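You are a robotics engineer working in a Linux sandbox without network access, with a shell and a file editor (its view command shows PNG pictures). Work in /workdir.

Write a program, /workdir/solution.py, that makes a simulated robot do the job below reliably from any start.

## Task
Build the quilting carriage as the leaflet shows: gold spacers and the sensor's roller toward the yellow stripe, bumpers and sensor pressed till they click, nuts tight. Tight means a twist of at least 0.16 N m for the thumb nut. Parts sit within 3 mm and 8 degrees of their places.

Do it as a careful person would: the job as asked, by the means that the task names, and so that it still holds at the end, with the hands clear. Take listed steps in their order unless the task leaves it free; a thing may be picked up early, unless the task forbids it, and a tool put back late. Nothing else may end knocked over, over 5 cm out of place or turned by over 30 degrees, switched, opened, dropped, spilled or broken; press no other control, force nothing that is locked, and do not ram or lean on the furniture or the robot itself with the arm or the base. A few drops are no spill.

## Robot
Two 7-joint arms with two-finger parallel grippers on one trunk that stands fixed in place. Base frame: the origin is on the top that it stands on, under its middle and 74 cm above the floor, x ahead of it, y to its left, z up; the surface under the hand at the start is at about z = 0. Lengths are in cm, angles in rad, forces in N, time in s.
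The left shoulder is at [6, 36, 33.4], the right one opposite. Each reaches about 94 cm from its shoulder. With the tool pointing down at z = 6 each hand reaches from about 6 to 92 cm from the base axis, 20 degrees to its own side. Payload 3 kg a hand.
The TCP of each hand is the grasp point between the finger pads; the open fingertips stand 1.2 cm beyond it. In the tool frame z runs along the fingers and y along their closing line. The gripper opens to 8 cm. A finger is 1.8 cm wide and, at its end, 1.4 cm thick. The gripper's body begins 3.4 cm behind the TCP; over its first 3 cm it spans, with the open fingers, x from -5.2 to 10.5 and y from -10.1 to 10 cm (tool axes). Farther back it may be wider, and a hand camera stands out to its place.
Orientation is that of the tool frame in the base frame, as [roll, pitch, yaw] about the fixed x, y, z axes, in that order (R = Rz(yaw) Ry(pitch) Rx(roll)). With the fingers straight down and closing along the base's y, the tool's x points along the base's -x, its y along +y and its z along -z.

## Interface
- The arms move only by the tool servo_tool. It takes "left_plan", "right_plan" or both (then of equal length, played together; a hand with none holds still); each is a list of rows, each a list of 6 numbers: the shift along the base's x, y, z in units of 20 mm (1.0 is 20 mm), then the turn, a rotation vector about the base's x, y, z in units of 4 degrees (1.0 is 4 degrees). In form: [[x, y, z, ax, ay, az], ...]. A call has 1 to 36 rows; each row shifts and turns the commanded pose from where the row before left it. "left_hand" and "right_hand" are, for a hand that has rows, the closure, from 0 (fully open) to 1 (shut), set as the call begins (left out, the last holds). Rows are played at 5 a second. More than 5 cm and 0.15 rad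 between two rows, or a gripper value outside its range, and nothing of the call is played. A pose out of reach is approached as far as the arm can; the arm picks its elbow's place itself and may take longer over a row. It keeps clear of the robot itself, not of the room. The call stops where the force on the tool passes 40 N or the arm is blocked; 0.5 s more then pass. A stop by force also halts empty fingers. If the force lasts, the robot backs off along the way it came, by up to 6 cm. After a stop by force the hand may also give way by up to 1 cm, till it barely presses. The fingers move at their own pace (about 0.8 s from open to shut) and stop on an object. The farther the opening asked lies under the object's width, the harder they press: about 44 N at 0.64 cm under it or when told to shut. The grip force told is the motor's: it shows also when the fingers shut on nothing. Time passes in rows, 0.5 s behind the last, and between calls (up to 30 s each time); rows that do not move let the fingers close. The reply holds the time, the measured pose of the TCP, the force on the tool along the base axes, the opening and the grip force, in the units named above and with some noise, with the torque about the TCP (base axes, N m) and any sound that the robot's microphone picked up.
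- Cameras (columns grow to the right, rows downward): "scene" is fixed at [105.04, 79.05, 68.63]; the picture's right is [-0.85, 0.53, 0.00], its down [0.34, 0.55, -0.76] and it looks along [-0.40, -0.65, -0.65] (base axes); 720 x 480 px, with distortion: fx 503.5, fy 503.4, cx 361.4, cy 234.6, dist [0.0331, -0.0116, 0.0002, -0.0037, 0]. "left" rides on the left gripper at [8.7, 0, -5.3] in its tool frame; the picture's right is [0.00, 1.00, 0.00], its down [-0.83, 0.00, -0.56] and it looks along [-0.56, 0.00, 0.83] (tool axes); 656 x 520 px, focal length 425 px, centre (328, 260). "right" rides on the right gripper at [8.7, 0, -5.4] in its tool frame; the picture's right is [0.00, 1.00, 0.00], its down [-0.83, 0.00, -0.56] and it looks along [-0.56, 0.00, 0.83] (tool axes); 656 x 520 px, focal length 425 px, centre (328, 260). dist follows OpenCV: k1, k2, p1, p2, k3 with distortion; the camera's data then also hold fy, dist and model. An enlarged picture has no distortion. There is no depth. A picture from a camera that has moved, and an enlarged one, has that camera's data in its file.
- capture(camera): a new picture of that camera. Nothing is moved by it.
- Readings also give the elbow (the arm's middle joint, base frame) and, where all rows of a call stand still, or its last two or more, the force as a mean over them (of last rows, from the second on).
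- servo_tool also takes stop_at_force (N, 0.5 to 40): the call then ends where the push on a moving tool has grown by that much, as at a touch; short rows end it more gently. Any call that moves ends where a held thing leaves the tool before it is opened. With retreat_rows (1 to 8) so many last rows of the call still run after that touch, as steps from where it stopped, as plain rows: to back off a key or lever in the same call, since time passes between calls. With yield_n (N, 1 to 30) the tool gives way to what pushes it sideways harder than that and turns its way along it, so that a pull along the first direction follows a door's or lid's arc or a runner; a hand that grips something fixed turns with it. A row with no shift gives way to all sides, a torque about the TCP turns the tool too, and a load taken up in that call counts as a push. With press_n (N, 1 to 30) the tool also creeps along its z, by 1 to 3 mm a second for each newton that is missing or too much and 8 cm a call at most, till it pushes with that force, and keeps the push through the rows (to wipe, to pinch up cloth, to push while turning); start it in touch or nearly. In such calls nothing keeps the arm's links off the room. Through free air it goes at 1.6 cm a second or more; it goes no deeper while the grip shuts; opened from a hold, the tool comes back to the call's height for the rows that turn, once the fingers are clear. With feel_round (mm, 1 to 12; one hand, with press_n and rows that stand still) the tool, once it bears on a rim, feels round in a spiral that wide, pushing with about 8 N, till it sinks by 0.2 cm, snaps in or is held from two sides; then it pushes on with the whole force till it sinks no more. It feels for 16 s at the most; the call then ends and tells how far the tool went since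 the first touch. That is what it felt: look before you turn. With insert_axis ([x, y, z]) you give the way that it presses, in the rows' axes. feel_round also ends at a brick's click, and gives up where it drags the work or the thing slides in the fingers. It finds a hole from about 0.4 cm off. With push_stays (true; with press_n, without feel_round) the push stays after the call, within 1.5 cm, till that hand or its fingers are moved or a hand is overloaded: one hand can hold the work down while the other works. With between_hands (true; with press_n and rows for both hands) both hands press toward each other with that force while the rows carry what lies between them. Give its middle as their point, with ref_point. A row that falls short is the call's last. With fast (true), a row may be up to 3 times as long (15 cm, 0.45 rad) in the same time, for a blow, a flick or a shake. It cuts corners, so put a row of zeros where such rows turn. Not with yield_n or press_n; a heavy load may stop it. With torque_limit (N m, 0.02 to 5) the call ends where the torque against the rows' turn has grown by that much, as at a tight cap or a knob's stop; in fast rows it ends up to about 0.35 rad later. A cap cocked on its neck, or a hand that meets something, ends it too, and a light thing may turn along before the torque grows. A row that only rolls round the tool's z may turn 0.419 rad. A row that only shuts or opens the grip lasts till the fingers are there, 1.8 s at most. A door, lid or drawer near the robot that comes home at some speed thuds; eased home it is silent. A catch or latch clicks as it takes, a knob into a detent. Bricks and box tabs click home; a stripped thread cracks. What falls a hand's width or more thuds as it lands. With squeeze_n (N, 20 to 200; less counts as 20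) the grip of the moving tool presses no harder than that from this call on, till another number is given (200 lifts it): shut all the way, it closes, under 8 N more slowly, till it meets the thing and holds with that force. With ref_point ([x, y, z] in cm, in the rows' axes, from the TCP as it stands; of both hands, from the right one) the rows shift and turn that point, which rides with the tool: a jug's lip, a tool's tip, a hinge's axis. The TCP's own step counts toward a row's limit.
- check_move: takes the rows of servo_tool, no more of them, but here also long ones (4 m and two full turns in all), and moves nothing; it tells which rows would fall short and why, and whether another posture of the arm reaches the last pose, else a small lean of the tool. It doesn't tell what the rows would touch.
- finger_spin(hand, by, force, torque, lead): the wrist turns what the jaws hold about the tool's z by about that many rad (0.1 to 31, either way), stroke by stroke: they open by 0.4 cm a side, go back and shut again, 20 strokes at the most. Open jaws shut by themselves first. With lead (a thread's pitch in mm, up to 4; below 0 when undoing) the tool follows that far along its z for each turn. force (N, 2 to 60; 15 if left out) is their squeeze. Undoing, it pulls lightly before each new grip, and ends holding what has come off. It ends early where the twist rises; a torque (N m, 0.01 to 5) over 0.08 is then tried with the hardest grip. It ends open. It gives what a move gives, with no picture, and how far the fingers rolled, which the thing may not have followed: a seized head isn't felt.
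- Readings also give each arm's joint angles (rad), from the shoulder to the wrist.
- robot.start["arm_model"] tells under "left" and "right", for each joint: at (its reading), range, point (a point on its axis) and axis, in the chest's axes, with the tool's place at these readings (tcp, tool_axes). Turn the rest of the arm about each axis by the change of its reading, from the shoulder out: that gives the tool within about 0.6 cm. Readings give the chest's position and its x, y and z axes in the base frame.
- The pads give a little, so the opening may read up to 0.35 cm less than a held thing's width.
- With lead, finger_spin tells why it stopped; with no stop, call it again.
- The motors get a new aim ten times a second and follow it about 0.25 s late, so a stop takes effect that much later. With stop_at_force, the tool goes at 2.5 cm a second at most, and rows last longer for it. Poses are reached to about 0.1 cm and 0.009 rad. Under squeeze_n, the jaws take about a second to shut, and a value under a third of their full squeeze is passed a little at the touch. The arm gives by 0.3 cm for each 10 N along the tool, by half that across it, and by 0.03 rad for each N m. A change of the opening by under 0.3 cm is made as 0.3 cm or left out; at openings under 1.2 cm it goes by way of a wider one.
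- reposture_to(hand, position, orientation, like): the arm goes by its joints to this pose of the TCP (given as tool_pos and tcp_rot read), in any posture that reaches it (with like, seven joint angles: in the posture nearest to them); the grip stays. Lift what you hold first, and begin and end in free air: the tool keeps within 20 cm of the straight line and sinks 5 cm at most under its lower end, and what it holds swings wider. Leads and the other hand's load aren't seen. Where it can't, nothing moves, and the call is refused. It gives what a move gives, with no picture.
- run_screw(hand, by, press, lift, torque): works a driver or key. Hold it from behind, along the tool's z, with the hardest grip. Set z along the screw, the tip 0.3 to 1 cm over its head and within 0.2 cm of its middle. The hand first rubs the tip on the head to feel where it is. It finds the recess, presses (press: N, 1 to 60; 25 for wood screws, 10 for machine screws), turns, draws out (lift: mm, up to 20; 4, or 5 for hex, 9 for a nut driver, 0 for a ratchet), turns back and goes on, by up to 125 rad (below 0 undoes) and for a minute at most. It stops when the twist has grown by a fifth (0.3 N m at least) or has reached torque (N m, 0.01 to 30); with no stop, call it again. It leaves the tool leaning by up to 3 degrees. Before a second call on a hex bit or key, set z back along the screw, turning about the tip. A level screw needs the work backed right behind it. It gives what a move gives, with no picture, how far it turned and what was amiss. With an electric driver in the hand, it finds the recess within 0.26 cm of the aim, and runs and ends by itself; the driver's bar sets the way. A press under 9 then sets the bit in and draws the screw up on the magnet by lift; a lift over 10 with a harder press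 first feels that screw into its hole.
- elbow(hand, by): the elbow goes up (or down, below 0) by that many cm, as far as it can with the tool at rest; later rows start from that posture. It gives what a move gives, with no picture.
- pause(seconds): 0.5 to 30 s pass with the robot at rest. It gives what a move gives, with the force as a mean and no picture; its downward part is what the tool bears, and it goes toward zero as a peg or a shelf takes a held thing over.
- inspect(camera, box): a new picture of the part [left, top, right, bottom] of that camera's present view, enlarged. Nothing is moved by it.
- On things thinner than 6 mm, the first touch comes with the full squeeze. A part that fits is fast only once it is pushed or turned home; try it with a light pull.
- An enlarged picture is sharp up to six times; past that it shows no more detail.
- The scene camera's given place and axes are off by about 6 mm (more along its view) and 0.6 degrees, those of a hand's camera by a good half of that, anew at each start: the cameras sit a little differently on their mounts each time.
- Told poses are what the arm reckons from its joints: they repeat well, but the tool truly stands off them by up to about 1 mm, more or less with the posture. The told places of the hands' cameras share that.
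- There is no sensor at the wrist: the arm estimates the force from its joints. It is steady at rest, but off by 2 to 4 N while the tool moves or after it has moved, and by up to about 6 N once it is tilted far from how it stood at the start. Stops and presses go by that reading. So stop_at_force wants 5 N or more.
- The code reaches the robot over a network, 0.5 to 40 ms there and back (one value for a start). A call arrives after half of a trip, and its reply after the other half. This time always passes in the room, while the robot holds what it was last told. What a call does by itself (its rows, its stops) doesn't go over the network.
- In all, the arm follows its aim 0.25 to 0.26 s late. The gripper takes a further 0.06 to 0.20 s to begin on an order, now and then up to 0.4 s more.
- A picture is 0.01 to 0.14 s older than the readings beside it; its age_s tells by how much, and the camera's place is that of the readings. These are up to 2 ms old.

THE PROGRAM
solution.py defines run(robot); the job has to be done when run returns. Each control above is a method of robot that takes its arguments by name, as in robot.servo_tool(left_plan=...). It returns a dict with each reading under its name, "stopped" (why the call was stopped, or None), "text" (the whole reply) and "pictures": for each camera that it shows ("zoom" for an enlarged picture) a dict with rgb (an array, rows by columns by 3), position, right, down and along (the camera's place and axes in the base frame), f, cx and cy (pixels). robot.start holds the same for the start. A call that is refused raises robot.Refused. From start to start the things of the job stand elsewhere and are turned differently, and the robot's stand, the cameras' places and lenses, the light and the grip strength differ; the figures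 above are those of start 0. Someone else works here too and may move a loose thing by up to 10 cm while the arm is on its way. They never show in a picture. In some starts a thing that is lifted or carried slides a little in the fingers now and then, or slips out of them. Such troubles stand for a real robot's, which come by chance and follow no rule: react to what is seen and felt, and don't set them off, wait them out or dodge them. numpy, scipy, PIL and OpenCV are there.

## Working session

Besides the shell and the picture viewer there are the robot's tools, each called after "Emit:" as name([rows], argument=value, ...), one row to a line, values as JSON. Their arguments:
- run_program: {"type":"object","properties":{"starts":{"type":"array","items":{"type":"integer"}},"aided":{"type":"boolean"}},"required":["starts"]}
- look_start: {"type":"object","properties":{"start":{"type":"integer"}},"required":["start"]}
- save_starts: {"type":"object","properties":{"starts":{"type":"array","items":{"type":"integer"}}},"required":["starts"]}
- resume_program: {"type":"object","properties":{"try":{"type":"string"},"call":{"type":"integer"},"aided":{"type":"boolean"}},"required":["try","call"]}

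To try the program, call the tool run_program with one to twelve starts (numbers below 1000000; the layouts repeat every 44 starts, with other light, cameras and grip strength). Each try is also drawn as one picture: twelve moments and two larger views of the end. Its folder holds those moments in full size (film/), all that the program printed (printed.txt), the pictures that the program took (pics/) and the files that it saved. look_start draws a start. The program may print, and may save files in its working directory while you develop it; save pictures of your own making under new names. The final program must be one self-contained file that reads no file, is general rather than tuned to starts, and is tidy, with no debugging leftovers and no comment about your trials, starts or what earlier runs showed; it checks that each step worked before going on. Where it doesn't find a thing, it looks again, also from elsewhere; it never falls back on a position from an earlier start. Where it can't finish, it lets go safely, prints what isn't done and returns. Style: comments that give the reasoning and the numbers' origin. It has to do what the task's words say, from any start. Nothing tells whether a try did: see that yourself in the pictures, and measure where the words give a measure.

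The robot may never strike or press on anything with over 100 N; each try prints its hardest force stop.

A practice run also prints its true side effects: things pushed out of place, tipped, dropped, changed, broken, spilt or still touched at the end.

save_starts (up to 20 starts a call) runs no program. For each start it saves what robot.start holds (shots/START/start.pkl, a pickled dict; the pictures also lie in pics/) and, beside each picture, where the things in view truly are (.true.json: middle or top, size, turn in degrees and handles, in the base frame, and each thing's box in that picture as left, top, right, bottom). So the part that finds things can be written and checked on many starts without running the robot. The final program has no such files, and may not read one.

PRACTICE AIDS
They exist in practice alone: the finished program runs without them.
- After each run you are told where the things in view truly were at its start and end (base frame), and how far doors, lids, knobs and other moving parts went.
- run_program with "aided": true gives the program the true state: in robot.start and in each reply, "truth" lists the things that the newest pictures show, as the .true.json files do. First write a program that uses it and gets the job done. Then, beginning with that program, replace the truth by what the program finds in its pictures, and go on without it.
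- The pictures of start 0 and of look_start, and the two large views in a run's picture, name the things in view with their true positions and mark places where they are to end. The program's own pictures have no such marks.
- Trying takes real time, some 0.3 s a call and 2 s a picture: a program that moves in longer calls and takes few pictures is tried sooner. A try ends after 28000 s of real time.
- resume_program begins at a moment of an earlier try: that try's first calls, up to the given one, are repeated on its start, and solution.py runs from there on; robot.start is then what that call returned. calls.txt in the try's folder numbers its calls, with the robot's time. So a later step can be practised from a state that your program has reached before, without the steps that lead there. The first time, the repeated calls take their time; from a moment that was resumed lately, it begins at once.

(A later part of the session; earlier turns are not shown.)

```bash
cd /workdir && ls && wc -l src/*.py && cat build.sh lg.sh ed.py
```

```text
__pycache__
build.sh
ed.py
lg.sh
mont.py
pics
runs
shots
solution.py
src
start0
t1.py
t10.py
t11.py
t12.py
t13.py
t2.py
t3.py
t4.py
t5.py
t6.py
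t7.py
t8.py
t9.py
tools.py
util.py
    84 src/a_head.py
    17 src/a_log.py
   243 src/b_shapes.py
   159 src/c_view.py
    90 src/d_colour.py
   247 src/e_arm.py
   187 src/f_world.py
   107 src/g_survey.py
    97 src/h_locate.py
   301 src/i_plan.py
   191 src/k_build.py
   445 src/l_job.py
    33 src/x_collect.py
    51 src/x_drop.py
    12 src/x_elbow.py
    77 src/x_exp.py
    28 src/x_exp2.py
    34 src/x_full.py
    26 src/x_nut.py
    18 src/x_probe.py
    47 src/x_reach.py
    32 src/x_sensor.py
    43 src/x_twist.py
  2569 total
#!/bin/bash
cd /workdir; cat src/[a-w]_*.py $1 > solution.py; python3 -m py_compile solution.py
#!/bin/bash
grep -v "^   [lr] \|^    \[v\|^plate\|^leaflet\|^survey\|^look\|^sight\|^grip" runs/$1/log.txt | cut -c1-${2:-200}
def sub(f,a,b,n=1):
    s=open('/workdir/src/'+f).read(); assert s.count(a)>=1,(f,a); open('/workdir/src/'+f,'w').write(s.replace(a,b) if n==0 else s.replace(a,b,n))
def between(f,a,b,new):
    s=open('/workdir/src/'+f).read(); i=s.index(a); j=s.index(b,i+1) if b else len(s); open('/workdir/src/'+f,'w').write(s[:i]+new+s[j:])
```

```bash
cd /workdir && cat src/a_head.py src/a_log.py src/b_shapes.py src/c_view.py src/d_colour.py
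```

```text
"""Builds the quilting carriage in the leaflet's order: sensor, bumpers, spacers, wheels, washers, nuts.

Parts are found by colour in pictures from the hand cameras, and located by fitting their known
outlines to the edges in enlarged pictures. Every grasp and every fit is checked by sight or feel.
Lengths are in cm, angles in degrees unless a name says otherwise, forces in N.
"""
import itertools

import cv2
import numpy as np
from scipy.optimize import least_squares
from scipy.spatial.transform import Rotation

UP = np.array([0.0, 0.0, 1.0])


def unit(v):
    return v / np.maximum(np.linalg.norm(v, axis=-1, keepdims=True), 1e-12)


def spin(vector):
    """Rotation matrix of a rotation vector in rad."""
    return cv2.Rodrigues(np.asarray(vector, float))[0]


def turn_z(degrees):
    return spin(np.radians(degrees) * UP)


def heading(degrees):
    return np.array([np.cos(np.radians(degrees)), np.sin(np.radians(degrees)), 0.0])


def bearing(v):
    return np.degrees(np.arctan2(v[1], v[0]))


def wrap(degrees):
    return (degrees + 180) % 360 - 180


def angle_between(a, b):
    return np.degrees(np.arccos(np.clip(unit(a) @ unit(b), -1, 1)))


def flat_distance(a, b):
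    return np.hypot(a[0] - b[0], a[1] - b[1])


class Pose:
    """A rigid placement: position p and rotation matrix R."""

    def __init__(self, p=(0, 0, 0), R=None):
        self.p = np.array(p, float)
        self.R = np.eye(3) if R is None else np.array(R, float)

    def __call__(self, points):
        return np.asarray(points, float) @ self.R.T + self.p

    def __matmul__(self, other):
        return Pose(self(other.p), self.R @ other.R)

    def local(self, points):
        return (np.asarray(points, float) - self.p) @ self.R

    def inverse(self):
        return Pose(-self.p @ self.R, self.R.T)

    def shifted(self, by):
        return Pose(self.p + by, self.R)

    @property
    def axis(self):
        return self.R[:, 2]

    @property
    def yaw(self):
        return bearing(self.R[:, 0])

    @property
    def tilt(self):
        return angle_between(self.axis, UP)


import time
T0=time.time(); np.set_printoptions(suppress=True,precision=2,linewidth=200)
def log(*a):
    with open("log.txt", "a") as f:
        print(*a, file=f)
N=[0]
def show(v,items,name):
    im=v.rgb.copy()
    for shape,pose in items:
        e=shape.outline(pose.local(v.camera.p)); P=pose(e[:,:3]); P=P[v.shows(P)]
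        for u in v.project(P): cv2.circle(im,tuple((u*4).astype(int)),4,(0,255,255),-1,shift=2)
    N[0]+=1; cv2.imwrite(f'v{N[0]:03d}_{name}.jpg',im[...,::-1]); log(f'    [v{N[0]:03d}]')
def short(r):
    skip=('right_','chest','left_','right j','left j','time_s')
    return [l for l in r['text'].split('\n') if not l.startswith(skip)],[k for k in r if not k.startswith(('left','right','chest','text','pictures','time'))]


# ---------------------------------------------------------------- shapes of the things

class Shape:
    """The edges of a thing in its own frame, with the convex solids that can hide them."""

    def __init__(self, spacing=0.1):
        self.spacing = spacing
        self.edges = np.zeros((0, 7))    # point, tangent, weight
        self.barrels = []                # round sides, whose outline depends on the eye
        self.solids = []                 # (normals, offsets)
        self.corners = []                # of each solid
        self.hull = np.zeros((0, 3))     # all of those together

    def line(self, a, b, weight=1.0, spacing=None):
        self.edges = np.vstack([self.edges, self._segment(a, b, weight, spacing or self.spacing)])
        return self

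    @staticmethod
    def _segment(a, b, weight, spacing):
        a, b = np.array(a, float), np.array(b, float)
        n = max(2, int(np.linalg.norm(b - a) / spacing))
        points = a + (np.arange(n)[:, None] + 0.5) / n * (b - a)
        return np.hstack([points, np.tile(unit(b - a), (n, 1)), np.full((n, 1), weight)])

    def circle(self, r, z, weight=1.0, at=(0, 0)):
        t = np.linspace(0, 2 * np.pi, max(20, int(2 * np.pi * r / self.spacing)), endpoint=False)
        c, s = np.cos(t), np.sin(t)
        ring = np.stack([at[0] + r * c, at[1] + r * s, z + 0 * t, -s, c, 0 * t, weight + 0 * t], 1)
        self.edges = np.vstack([self.edges, ring])
        return self

    def polygon(self, corners, z, weight=1.0, spacing=None):
        for a, b in zip(corners, np.roll(corners, -1, 0)):
            self.line([*a, z], [*b, z], weight, spacing)
        return self

    def prism(self, corners, z0, z1):
        """A solid over an anticlockwise polygon."""
        corners = np.array(corners, float)
        side = unit(np.roll(corners, -1, 0) - corners)
        normals = np.vstack([np.stack([side[:, 1], -side[:, 0], 0 * side[:, 0]], 1), UP, -UP])
        self.solids.append((normals, np.r_[(normals[:-2, :2] * corners).sum(1), z1, -z0]))
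        self.corners.append(np.vstack([np.c_[corners, np.full(len(corners), z)] for z in (z0, z1)]))
        self.hull = np.vstack(self.corners)
        return self

    def cylinder(self, r, z0, z1, weight=1.0, at=(0, 0)):
        if weight:
            self.barrels.append((np.array(at, float), r, z0, z1, weight))
        return self.prism(regular(r, 24) + at, z0, z1)

    def hides(self, points, eye):
        """Which points lie behind a solid. Solids are shrunk by 0.1 mm, lest they hide their own edges."""
        hidden = np.zeros(len(points), bool)
        for normals, offsets in self.solids:
            room = offsets - 0.01 - points @ normals.T
            rate = (eye - points) @ normals.T
            t = room / np.where(np.abs(rate) < 1e-9, 1e-9, rate)
            enter = np.where(rate < -1e-9, t, 0).max(1)
            leave = np.where(rate >= -1e-9, t, 1).min(1)
            hidden |= leave > np.maximum(enter, 0)
        return hidden

    def outline(self, eye, every=1):
        """The edge samples seen from an eye given in the thing's frame."""
        parts = [self.edges]
        for at, r, z0, z1, weight in self.barrels:
            to_eye = eye[:2] - at
            if np.linalg.norm(to_eye) > 1.5 * r:
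                for sign in (-1, 1):
                    t = np.arctan2(to_eye[1], to_eye[0]) + sign * np.arccos(r / np.linalg.norm(to_eye))
                    xy = at + r * np.array([np.cos(t), np.sin(t)])
                    parts.append(self._segment([*xy, z0], [*xy, z1], weight, self.spacing))
        edges = np.vstack(parts)[::every]
        return edges[~self.hides(edges[:, :3], eye)]

    def lowest(self, R):
        """How far the thing reaches below its origin when it is turned by R."""
        return -(self.hull @ R[2]).min()


def regular(r, n):
    t = np.arange(n) * 2 * np.pi / n
    return r * np.stack([np.cos(t), np.sin(t)], 1)


def rectangle(x0, x1, y0, y1):
    return np.array([[x0, y0], [x1, y0], [x1, y1], [x0, y1]], float)


# All sizes were measured in enlarged pictures. The plate's frame lies on the table under its
# middle, with x toward the yellow stripe.
PLATE_HALF = (8.5, 13.0)
PLATE_TOP = 1.0
STUD_TOP = 5.1
PITCH = 0.125       # the studs are M8
NUT_START = 0.17    # a nut slips this far over a stud's chamfer before the thread takes
STUDS = np.array([[5.5, 7.5], [5.5, -7.5], [-5.5, 7.5], [-5.5, -7.5]])    # the stripe's pair first
BUMPER_HOLES = np.array([[0.0, -11.6], [0.0, 11.6]])
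SENSOR_HOLES = np.array([[0.0, -1.2], [0.0, 1.2]])
SENSOR_RESTS = 25    # on flat ground the sensor tips this far over its pegs, toward its roller
STRIPE = (7.38, 8.22, -11.8, 11.8)

# The holder board carries the washers on pegs and has spare holes that take a bumper's stem.
HOLDER_HALF, HOLDER_TOP = (11.5, 10.0), 1.2
HOLDER_HOLES = np.array([[2.8, 5.7], [8.4, 5.7]])
PEGS, PEG_TOP = np.array([[-8.4, -6.9], [-2.8, -6.9], [2.8, -6.9], [8.4, -6.9]]), 2.0
TRAY_HALF, TRAY_TOP = (11.5, 10.5), 0.8


def holes_shape(r, places=((0, 0),)):
    shape = Shape(0.05)
    for at in places:
        shape.circle(r, 0, at=at)
    return shape


def board_shape(half, top, holes=()):
    shape = Shape(0.1).polygon(rectangle(-half[0], half[0], -half[1], half[1]), top, spacing=0.6)
    for at in holes:
        shape.circle(0.475, top, at=at)
    return shape


def plate_shape(covers=()):
    """The plate's marks and edges; `covers` are (x, y, radius, top) of the parts on it."""
    shape = Shape()
    for x, y, r, top in covers:
        shape.prism(regular(r + 0.1, 10) + (x, y), 0, top)
    for at in STUDS:
        shape.circle(0.3, STUD_TOP, at=at)
    for at in BUMPER_HOLES:
        shape.circle(0.44, PLATE_TOP, at=at)
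    for at in SENSOR_HOLES:
        shape.circle(0.34, PLATE_TOP, at=at)
    hx, hy = PLATE_HALF
    for sign in (-1, 1):
        shape.line([sign * hx, 1.5 - hy, PLATE_TOP], [sign * hx, hy - 1.5, PLATE_TOP], 0.5, spacing=0.7)
        shape.line([1.5 - hx, sign * hy, PLATE_TOP], [hx - 1.5, sign * hy, PLATE_TOP], 0.5, spacing=0.5)
    return shape.polygon(rectangle(*STRIPE), PLATE_TOP, spacing=0.5)


def ring_shape(radius, face, half, side_weight):
    """A chamfered ring with a 9 mm bore. Bright steel mirrors the table, so its sides count for little."""
    shape = Shape().cylinder(radius, 0.05 - half, half - 0.05, side_weight).cylinder(face, -half, half, 0)
    for sign in (-1, 1):
        shape.circle(face, sign * half).circle(0.45, sign * half, 1.5).circle(radius, sign * (half - 0.05), side_weight / 2)
    return shape


def wheel_shape():
    shape = Shape(0.15).cylinder(2.33, -0.8, 0.8, 0)
    for sign in (-1, 1):
        shape.circle(2.33, sign * 0.8).circle(0.85, sign * 0.8).circle(0.45, sign * 0.8, 2)
        shape.circle(2.4, sign * 0.73, 0.5).cylinder(2.4, *sorted([sign * 0.4, sign * 0.73]))
    return shape


def stud_shape():
    """A stud's bright tip, from its top."""
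    return Shape(0.05).cylinder(0.4, -0.85, -0.1).circle(0.3, 0, 2).circle(0.4, -0.1)


def stack_shape():
    """The tip hardly shows against a white wheel, whose top lies 1.3 cm under it; so that wheel's rim goes with it."""
    return stud_shape().circle(2.33, -1.3, 0.3).circle(2.4, -1.37, 0.15).cylinder(2.4, -1.7, -1.37, 0.5).cylinder(2.33, -1.7, -1.3, 0)


def hexagon_shape():
    shape = Shape().prism(regular(1.1, 6), -0.6, 0.6).prism(regular(1.155, 6), -0.55, 0.55)
    for sign in (-1, 1):
        shape.polygon(regular(1.1, 6), sign * 0.6).polygon(regular(0.45, 6), sign * 0.6)
        shape.polygon(regular(1.155, 6), sign * 0.55, 0.4)
    for corner in regular(1.155, 6):
        shape.line([*corner, -0.55], [*corner, 0.55], 0.6)
    return shape


def nut_shape():
    """A ribbed knob on a brass boss."""
    shape = Shape().cylinder(1.27, -0.55, 0.55, 0).cylinder(1.34, -0.46, 0.46).cylinder(0.8, -1.05, -0.55)
    shape.circle(1.27, 0.55).circle(0.43, 0.55, 1.5).circle(1.34, 0.46, 0.3).circle(1.34, -0.48, 0.6)
    return shape.circle(0.8, -0.56).circle(0.8, -1.03).circle(0.43, -1.05)


def bumper_shape():
    """A chamfered head on a tapered stem."""
    shape = Shape().cylinder(1.0, -0.9, 0.7).cylinder(0.8, 0.7, 0.9, 0).cylinder(0.4, -1.37, -0.9, 1.5)
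    shape.cylinder(0.27, -1.6, -1.37, 0)
    return shape.circle(1.0, -0.9).circle(1.0, 0.7, 0.7).circle(0.8, 0.9, 0.7).circle(0.27, -1.6)


def sensor_shape():
    """A box on two pegs, with the roller on an arm along x. The box's edges are rounded by about 1 mm."""
    box = rectangle(-1.47, 1.47, -2.17, 2.17)
    shape = Shape(0.15).prism(box, -0.83, 0.82).polygon(box, 0.82).polygon(box, -0.83)
    for corner in box:
        shape.line([*corner, -0.83], [*corner, 0.82], 0.6)
    for at in SENSOR_HOLES:
        shape.cylinder(0.3, -1.55, -0.85, at=at)
    roller = (2.6, 0)
    shape.prism(rectangle(1.5, 3.1, -0.55, 0.55), -0.1, 0.95).cylinder(1.1, 0.95, 1.65, at=roller)
    return shape.circle(1.09, 0.96, at=roller).circle(1.09, 1.65, at=roller).circle(0.3, 1.85, 2, at=roller)


class Kind:
    """A kind of part. Its frame lies in the middle of what the fingers take, with z up once it is fitted."""

    def __init__(self, name, count, shape, width, colour, tilts, period=0, two_sided=False, shoulder=None, face=None):
        self.name, self.count, self.shape, self.colour = name, count, shape, colour
        self.width = width              # between the fingers
        self.tilts = tilts              # the attitudes that it is looked for in
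        self.period = period            # the turn about its axis after which it looks the same; 0 if it is round
        self.two_sided = two_sided      # either face may be up
        self.below = shape.lowest(np.eye(3))
        self.shoulder = shoulder or self.below    # the face that it is seated on lies this far under the origin
        self.above = shape.hull[:, 2].max()
        self.face = face or self.above            # where a thing that falls on it comes to lie
        self.radius = np.linalg.norm(shape.hull[:, :2], axis=1).max()

    def attitudes(self):
        """(tilt, rotation) for every way that the part may lie, in steps of 10 or 15 degrees."""
        for tilt in self.tilts:
            level = tilt % 180 == 0
            # Leaning, a hexagon can be rolled any way, and the sensor can lie on either of its ends.
            rolls = (0,) if level else (0, 15, 30, 45) if self.period == 60 else (0, 90, 270) if self.period and tilt == 90 else (0,)
            for azimuth, roll in itertools.product(range(0, max(self.period, 1), 10) if level else range(0, 360, 15), rolls):
                yield tilt, turn_z(azimuth) @ spin([0, np.radians(tilt), 0]) @ turn_z(roll)


STUD, STACK = stud_shape(), stack_shape()
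HOLDER = board_shape(HOLDER_HALF, HOLDER_TOP, HOLDER_HOLES)
TRAY = board_shape(TRAY_HALF, TRAY_TOP)
SENSOR = Kind("sensor", 1, sensor_shape(), 4.4, "azure", (0, 15, -15, 27, -27, 50, -50, -90, 90, -165), 360, shoulder=0.85, face=0.85)
BUMPER = Kind("bumper", 2, bumper_shape(), 2.0, "crimson", (0, 20, 44, 62, 76, 90, 105, 120, 180), shoulder=0.9)
GOLD = Kind("gold spacer", 2, hexagon_shape(), 2.0, "gold", (0, 20, 35, 50, 90), 60, two_sided=True)
ROUND = Kind("round spacer", 2, ring_shape(1.0, 0.95, 0.6, 0.5), 2.0, "steel", (0, 20, 35, 50, 90), two_sided=True)
WHEEL = Kind("wheel", 4, wheel_shape(), 4.8, "white", (0, 12, 22, 35, 90), two_sided=True)
WASHER = Kind("washer", 4, ring_shape(1.1, 1.05, 0.15, 0.3), 2.2, "steel", (0, 15, 30), two_sided=True)
NUT = Kind("thumb nut", 4, nut_shape(), 2.7, "purple", (0, 22, 42, 57, 72, 90, 110, 155, 180))
KINDS = (SENSOR, BUMPER, GOLD, ROUND, WHEEL, WASHER, NUT)


# ---------------------------------------------------------------- pictures and outline fitting

class View:
    """A picture with its camera's pose (axes: right, down, along) and, for a hand camera, the tool's."""

    def __init__(self, picture, correction=Pose(), tool=None, gap=8.0, mat=None):
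        self.rgb = np.ascontiguousarray(picture["rgb"], np.uint8)
        axes = np.stack([picture["right"], picture["down"], picture["along"]], 1)
        self.told = Pose(picture["position"], Rotation.from_matrix(axes).as_matrix())
        self.camera = self.told @ correction
        self.f = picture["f"]
        self.centre = np.array([picture["cx"], picture["cy"]])
        if picture.get("dist") is not None:
            lens = np.array([[self.f, 0, self.centre[0]], [0, picture["fy"], self.centre[1]], [0, 0, 1]])
            self.rgb = cv2.undistort(self.rgb, lens, np.array(picture["dist"], float))
        self.tool = tool
        self.fingers = Shape()
        if tool is not None:
            for y0, y1 in ((gap / 2 - 0.05, gap / 2 + 3), (-gap / 2 - 3, -gap / 2 + 0.05)):
                self.fingers.prism(rectangle(-1.2, 1.2, y0, y1), -4, 1.35)
        self.smooth = cv2.GaussianBlur(self.rgb.astype(np.float32), (0, 0), 1.0)
        self.masked = np.zeros(self.rgb.shape[:2], np.uint8)    # known things, to be left out of charts
        self.ground = None                                      # where it shows bare ground, once that is asked
        self.mat = mat_colour(self.rgb) if mat is None else mat

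    def project(self, points):
        c = self.camera.local(points)
        return self.centre + self.f * c[..., :2] / np.maximum(c[..., 2:], 1e-3)

    def on_level(self, pixel, z):
        """Where the ray through a pixel meets the level z."""
        ray = self.camera.R @ np.r_[(np.asarray(pixel) - self.centre) / self.f, 1]
        return self.camera.p + ray * (z - self.camera.p[2]) / ray[2]

    def scale(self, point):
        """Pixels to the cm at a point."""
        return self.f / max(self.camera.local(point)[2], 1e-3)

    def shows(self, points, border=3):
        uv = self.project(points)
        seen = ((uv > border) & (uv < np.array(self.rgb.shape[1::-1]) - 1 - border)).all(1)
        if self.tool is not None:
            seen &= ~self.fingers.hides(self.tool.local(points), self.tool.local(self.camera.p))
        return seen

    def silhouette(self, solids):
        """A mask of convex solids, each given by its corners."""
        mask = np.zeros(self.rgb.shape[:2], np.uint8)
        for corners in solids:
            if self.camera.local(corners)[:, 2].min() > 1:
                cv2.fillConvexPoly(mask, cv2.convexHull(self.project(corners).round().astype(np.int32)), 1)
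        return mask

    def sample(self, image, uv):
        uv = uv.astype(np.float32)
        return cv2.remap(image, uv[..., 0], uv[..., 1], cv2.INTER_LINEAR, borderMode=cv2.BORDER_REPLICATE)


def match_edges(view, shape, pose, reach):
    """Looks for an edge across each visible sample of the outline, up to `reach` cm to either side.

    Gives the samples (own frame), their normals in the picture, the pixels found, the samples'
    weights and how clear each edge is (0 to 1).
    """
    edges = shape.outline(pose.local(view.camera.p))
    edges = edges[view.shows(pose(edges[:, :3]))]
    if not len(edges):
        return np.zeros((0, 3)), np.zeros((0, 2)), np.zeros((0, 2)), np.zeros(0), np.zeros(0)
    uv = view.project(pose(edges[:, :3]))
    along = unit(view.project(pose(edges[:, :3] + 0.01 * edges[:, 3:6])) - uv)
    normal = along[:, ::-1] * [1, -1]
    span = max(2.0, reach * view.scale(pose.p))
    steps = np.arange(-np.ceil(span) - 2, np.ceil(span) + 2.5)
    across = uv[:, None] + steps[None, :, None] * normal[:, None]
    profile = sum(view.sample(view.smooth, across + k * along[:, None]) for k in (-1.5, 0, 1.5)) / 3
    slope = np.linalg.norm(profile[:, 2:] - profile[:, :-2], axis=2) / 2
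    slope /= profile.mean((1, 2))[:, None] + 20    # relative to the brightness, so that shade does not weaken an edge
    inner, steps = slope[:, 1:-1], steps[2:-2]
    peak = (inner >= slope[:, :-2]) & (inner > slope[:, 2:])
    best = (peak * np.sqrt(inner) * np.exp(-(steps / span) ** 2)).argmax(1)
    rows = np.arange(len(uv))
    a, b, c = (slope[rows, best + k] for k in range(3))
    offset = steps[best] + np.clip((a - c) / (2 * np.minimum(a - 2 * b + c, -1e-9)), -0.5, 0.5)
    # Grain and wood fibres give slopes of up to 0.015 a pixel, the parts' edges 0.04 and more.
    clear = peak[rows, best] * np.clip((b - 0.012) / 0.03, 0, 1)
    return edges[:, :3], normal, uv + offset[:, None] * normal, edges[:, 6], clear


def edge_support(views, shape, pose):
    """The share of the visible outline that lies on an edge of the pictures."""
    hit = total = 0.0
    for view in views:
        points, normal, found, weight, clear = match_edges(view, shape, pose, 0.04)
        miss = ((found - view.project(pose(points))) * normal).sum(1) / max(1.0, 0.035 * view.scale(pose.p))
        hit += (weight * clear * np.exp(-0.5 * miss ** 2)).sum()
        total += weight.sum()
    return hit / max(total, 10.0)


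def fit_pose(views, shape, pose, play, floor=None, reaches=(0.2, 0.15, 0.1, 0.07, 0.05, 0.04, 0.03), frame=np.eye(3)):
    """Draws a pose onto the pictures' edges.

    `play` is how far the start may be off: three shifts (cm) and three turns (degrees) in the axes
    of `frame`. With `floor`, the thing's lowest point is taken to rest at that level.
    """
    sigma = np.r_[play[:3], np.radians(play[3:])]
    prior = np.kron(np.eye(2), frame.T) / sigma[:, None]
    start = pose
    for reach in reaches:
        drift = np.r_[pose.p - start.p, Rotation.from_matrix(pose.R @ start.R.T).as_rotvec()]
        rows, misses = [prior], [-prior @ drift]
        for view in views:
            points, normal, found, weight, clear = match_edges(view, shape, pose, reach)
            world = pose(points)
            c = view.camera.local(world)
            slope = np.c_[normal, -(normal * c[:, :2]).sum(1) / c[:, 2]] * view.f / c[:, 2:] @ view.camera.R.T
            miss = ((found - view.project(world)) * normal).sum(1)
            scale = view.scale(pose.p)
            trust = np.sqrt(weight * clear / (1 + (miss / max(0.8, 0.4 * reach * scale)) ** 2) ** 2)
            trust /= max(1.0, 0.04 * scale)    # one sample is good to about a pixel or 0.4 mm
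            rows.append(np.c_[slope, np.cross(world - pose.p, slope)] * trust[:, None])
            misses.append(miss * trust)
        if floor is not None:
            rows.append(np.array([[0, 0, 1, 0, 0, 0]]) / 0.02)
            misses.append([(floor + shape.lowest(pose.R) - pose.p[2]) / 0.02])
        step = np.linalg.lstsq(np.vstack(rows), np.concatenate(misses), rcond=None)[0]
        pose = Pose(pose.p + step[:3], spin(step[3:]) @ pose.R)
    return pose


class Chart:
    """A level of the world as a picture from straight above: rows run along x, columns along y."""

    def __init__(self, low, high, per_cm):
        self.low, self.per_cm = np.array(low[:2], float), per_cm
        axes = [np.arange(low[k], high[k], 1 / per_cm) for k in (0, 1)]
        self.xy = np.stack(np.meshgrid(*axes, indexing="ij"), -1)

    def points(self, z):
        return np.dstack([self.xy, np.full(self.xy.shape[:2], z)])

    def draw(self, view, z):
        """The view's colours at level z, and where it shows that level."""
        points = self.points(z)
        blur = 0.4 * view.scale(points.mean((0, 1))) / self.per_cm
        image = view.rgb.astype(np.float32)
        if 0.6 < blur < 8:
            image = cv2.GaussianBlur(image, (0, 0), blur)
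        uv = view.project(points)
        seen = view.shows(points.reshape(-1, 3)).reshape(points.shape[:2])
        return view.sample(image, uv), seen & (view.sample(view.masked, uv) == 0)

    def cell(self, point):
        return np.round((np.asarray(point)[..., :2] - self.low) * self.per_cm).astype(int)

    def point(self, cell, z=0.0):
        return np.r_[self.low + np.asarray(cell) / self.per_cm, z]


# ---------------------------------------------------------------- colours

class Colours:
    """Tells the materials apart by log(R/G), log(B/G) and log(G), each taken relative to the green mat.

    The mat is in every wide picture, so this cancels the camera's cast and exposure. Measured values:
    mat (0, 0, 0), plate (0.36, 0.19, -0.5), wood (0.46, -0.07, 0.3), paper and steel (0.35, 0.15, any).
    """

    def __init__(self, rgb, mat):
        r, g, b = np.moveaxis(np.log(rgb.astype(np.float32) + 4), -1, 0)
        red, blue, light = r - g - mat[0], b - g - mat[1], g - mat[2]
        self.mat = (red < 0.17) & (blue < 0.17)
        self.wood = (red > 0.3) & (red < 0.68) & (blue > -0.24) & (blue < 0.05) & (light > -0.7)
        self.grey = (red > 0.17) & (red < 0.55) & (blue > 0.05) & (blue < 0.32)
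        self.yellow = (red > 0.25) & (red < 0.95) & (blue < -0.27)
        self.dark = self.grey & (light < 0.05)
        self.black = self.grey & (light < -0.25)
        self.pale = self.grey & (light > -0.1)
        self.ground = self.mat | self.wood
        self.white = self.grey & (light > 0.1)
        self.steel = self.grey & ~self.black
        self.gold = self.yellow
        self.crimson = (red > 1.2) & (blue > -0.3) & (blue < 0.42)
        self.purple = (red > 0.58) & (red < 1.45) & (blue > 0.27) & (blue > 0.33 * red)
        self.azure = (blue > 0.42) & (red < 0.35)


def mat_colour(rgb):
    """The mat's log colour in a picture: the median of its greenest pixels."""
    r, g, b = np.log(rgb[::3, ::3].reshape(-1, 3).astype(np.float32) + 4).T
    green = (r - g < -0.14) & (b - g < -0.04) & (g > 3.8)
    if green.sum() < 200:
        return np.array([-0.27, -0.17, 4.75])    # the usual value
    return np.median(np.stack([r - g, b - g, g], 1)[green], 0)


def material_maps(views, chart, z, names):
    """For each material, the share of the views that show it at each place. Near and steep views count most."""
    maps, total = dict.fromkeys(names, 0.0), 1e-9
    for view in views:
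        rgb, seen = chart.draw(view, z)
        colours = Colours(rgb, view.mat)
        ray = view.camera.p - chart.points(z)
        weight = seen * (30 * ray[..., 2] / (ray ** 2).sum(2)) ** 4
        for name in names:
            maps[name] = maps[name] + getattr(colours, name) * weight
        total = total + weight
    return {name: (maps[name] / total).astype(np.float32) for name in names}


def find_pattern(chart, maps, patches, yaws, allowed=True):
    """The best place and yaw for a pattern of (rectangle, material, weight) patches, with its score."""
    half = int(max(np.linalg.norm(rectangle(*box), axis=1).max() for box, _, _ in patches) * chart.per_cm) + 1
    grid = np.stack(np.meshgrid(*[np.arange(-half, half + 1) / chart.per_cm] * 2, indexing="ij"), -1)
    best = (-np.inf, None)
    for yaw in yaws:
        x, y = np.moveaxis(grid @ turn_z(yaw)[:2, :2], -1, 0)
        kernels = {}
        for (x0, x1, y0, y1), name, weight in patches:
            inside = np.clip(np.minimum.reduce([x - x0, x1 - x, y - y0, y1 - y]) * chart.per_cm + 0.5, 0, 1)
            kernels[name] = kernels.get(name, 0) + weight * inside / inside.sum()
        score = sum(cv2.filter2D(maps[name], -1, kernel, borderType=cv2.BORDER_CONSTANT)
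                    for name, kernel in kernels.items())
        score = np.where(allowed, score, -np.inf)
        cell = np.unravel_index(score.argmax(), score.shape)
        if score[cell] > best[0]:
            best = (score[cell], Pose(chart.point(cell), turn_z(yaw)))
    return best


def surround(hx, hy, width, name, weight):
    """Patches for a band round a rectangle."""
    bands = [(-hx - width, -hx, -hy, hy), (hx, hx + width, -hy, hy),
             (-hx, hx, -hy - width, -hy), (-hx, hx, hy, hy + width)]
    return [(band, name, weight / 4) for band in bands]


def spot_plate(views):
    """The plate's rough pose: a dark rectangle with a yellow stripe and mat round it. None if not seen."""
    chart = Chart((10, -45), (90, 60), 2)
    maps = material_maps(views, chart, PLATE_TOP, ("dark", "yellow", "mat"))
    hx, hy = PLATE_HALF
    patches = [((-hx, STRIPE[0], -hy, hy), "dark", 1), (STRIPE, "yellow", 0.7)]
    patches += surround(hx, hy, 2, "dark", -0.5) + surround(hx, hy, 2, "mat", 0.5)
    rough = find_pattern(chart, maps, patches, np.arange(0, 360, 6))[1]
    score, pose = find_pattern(chart, maps, patches, rough.yaw + np.arange(-5, 5.1))
    return pose if score > 0.8 else None
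```

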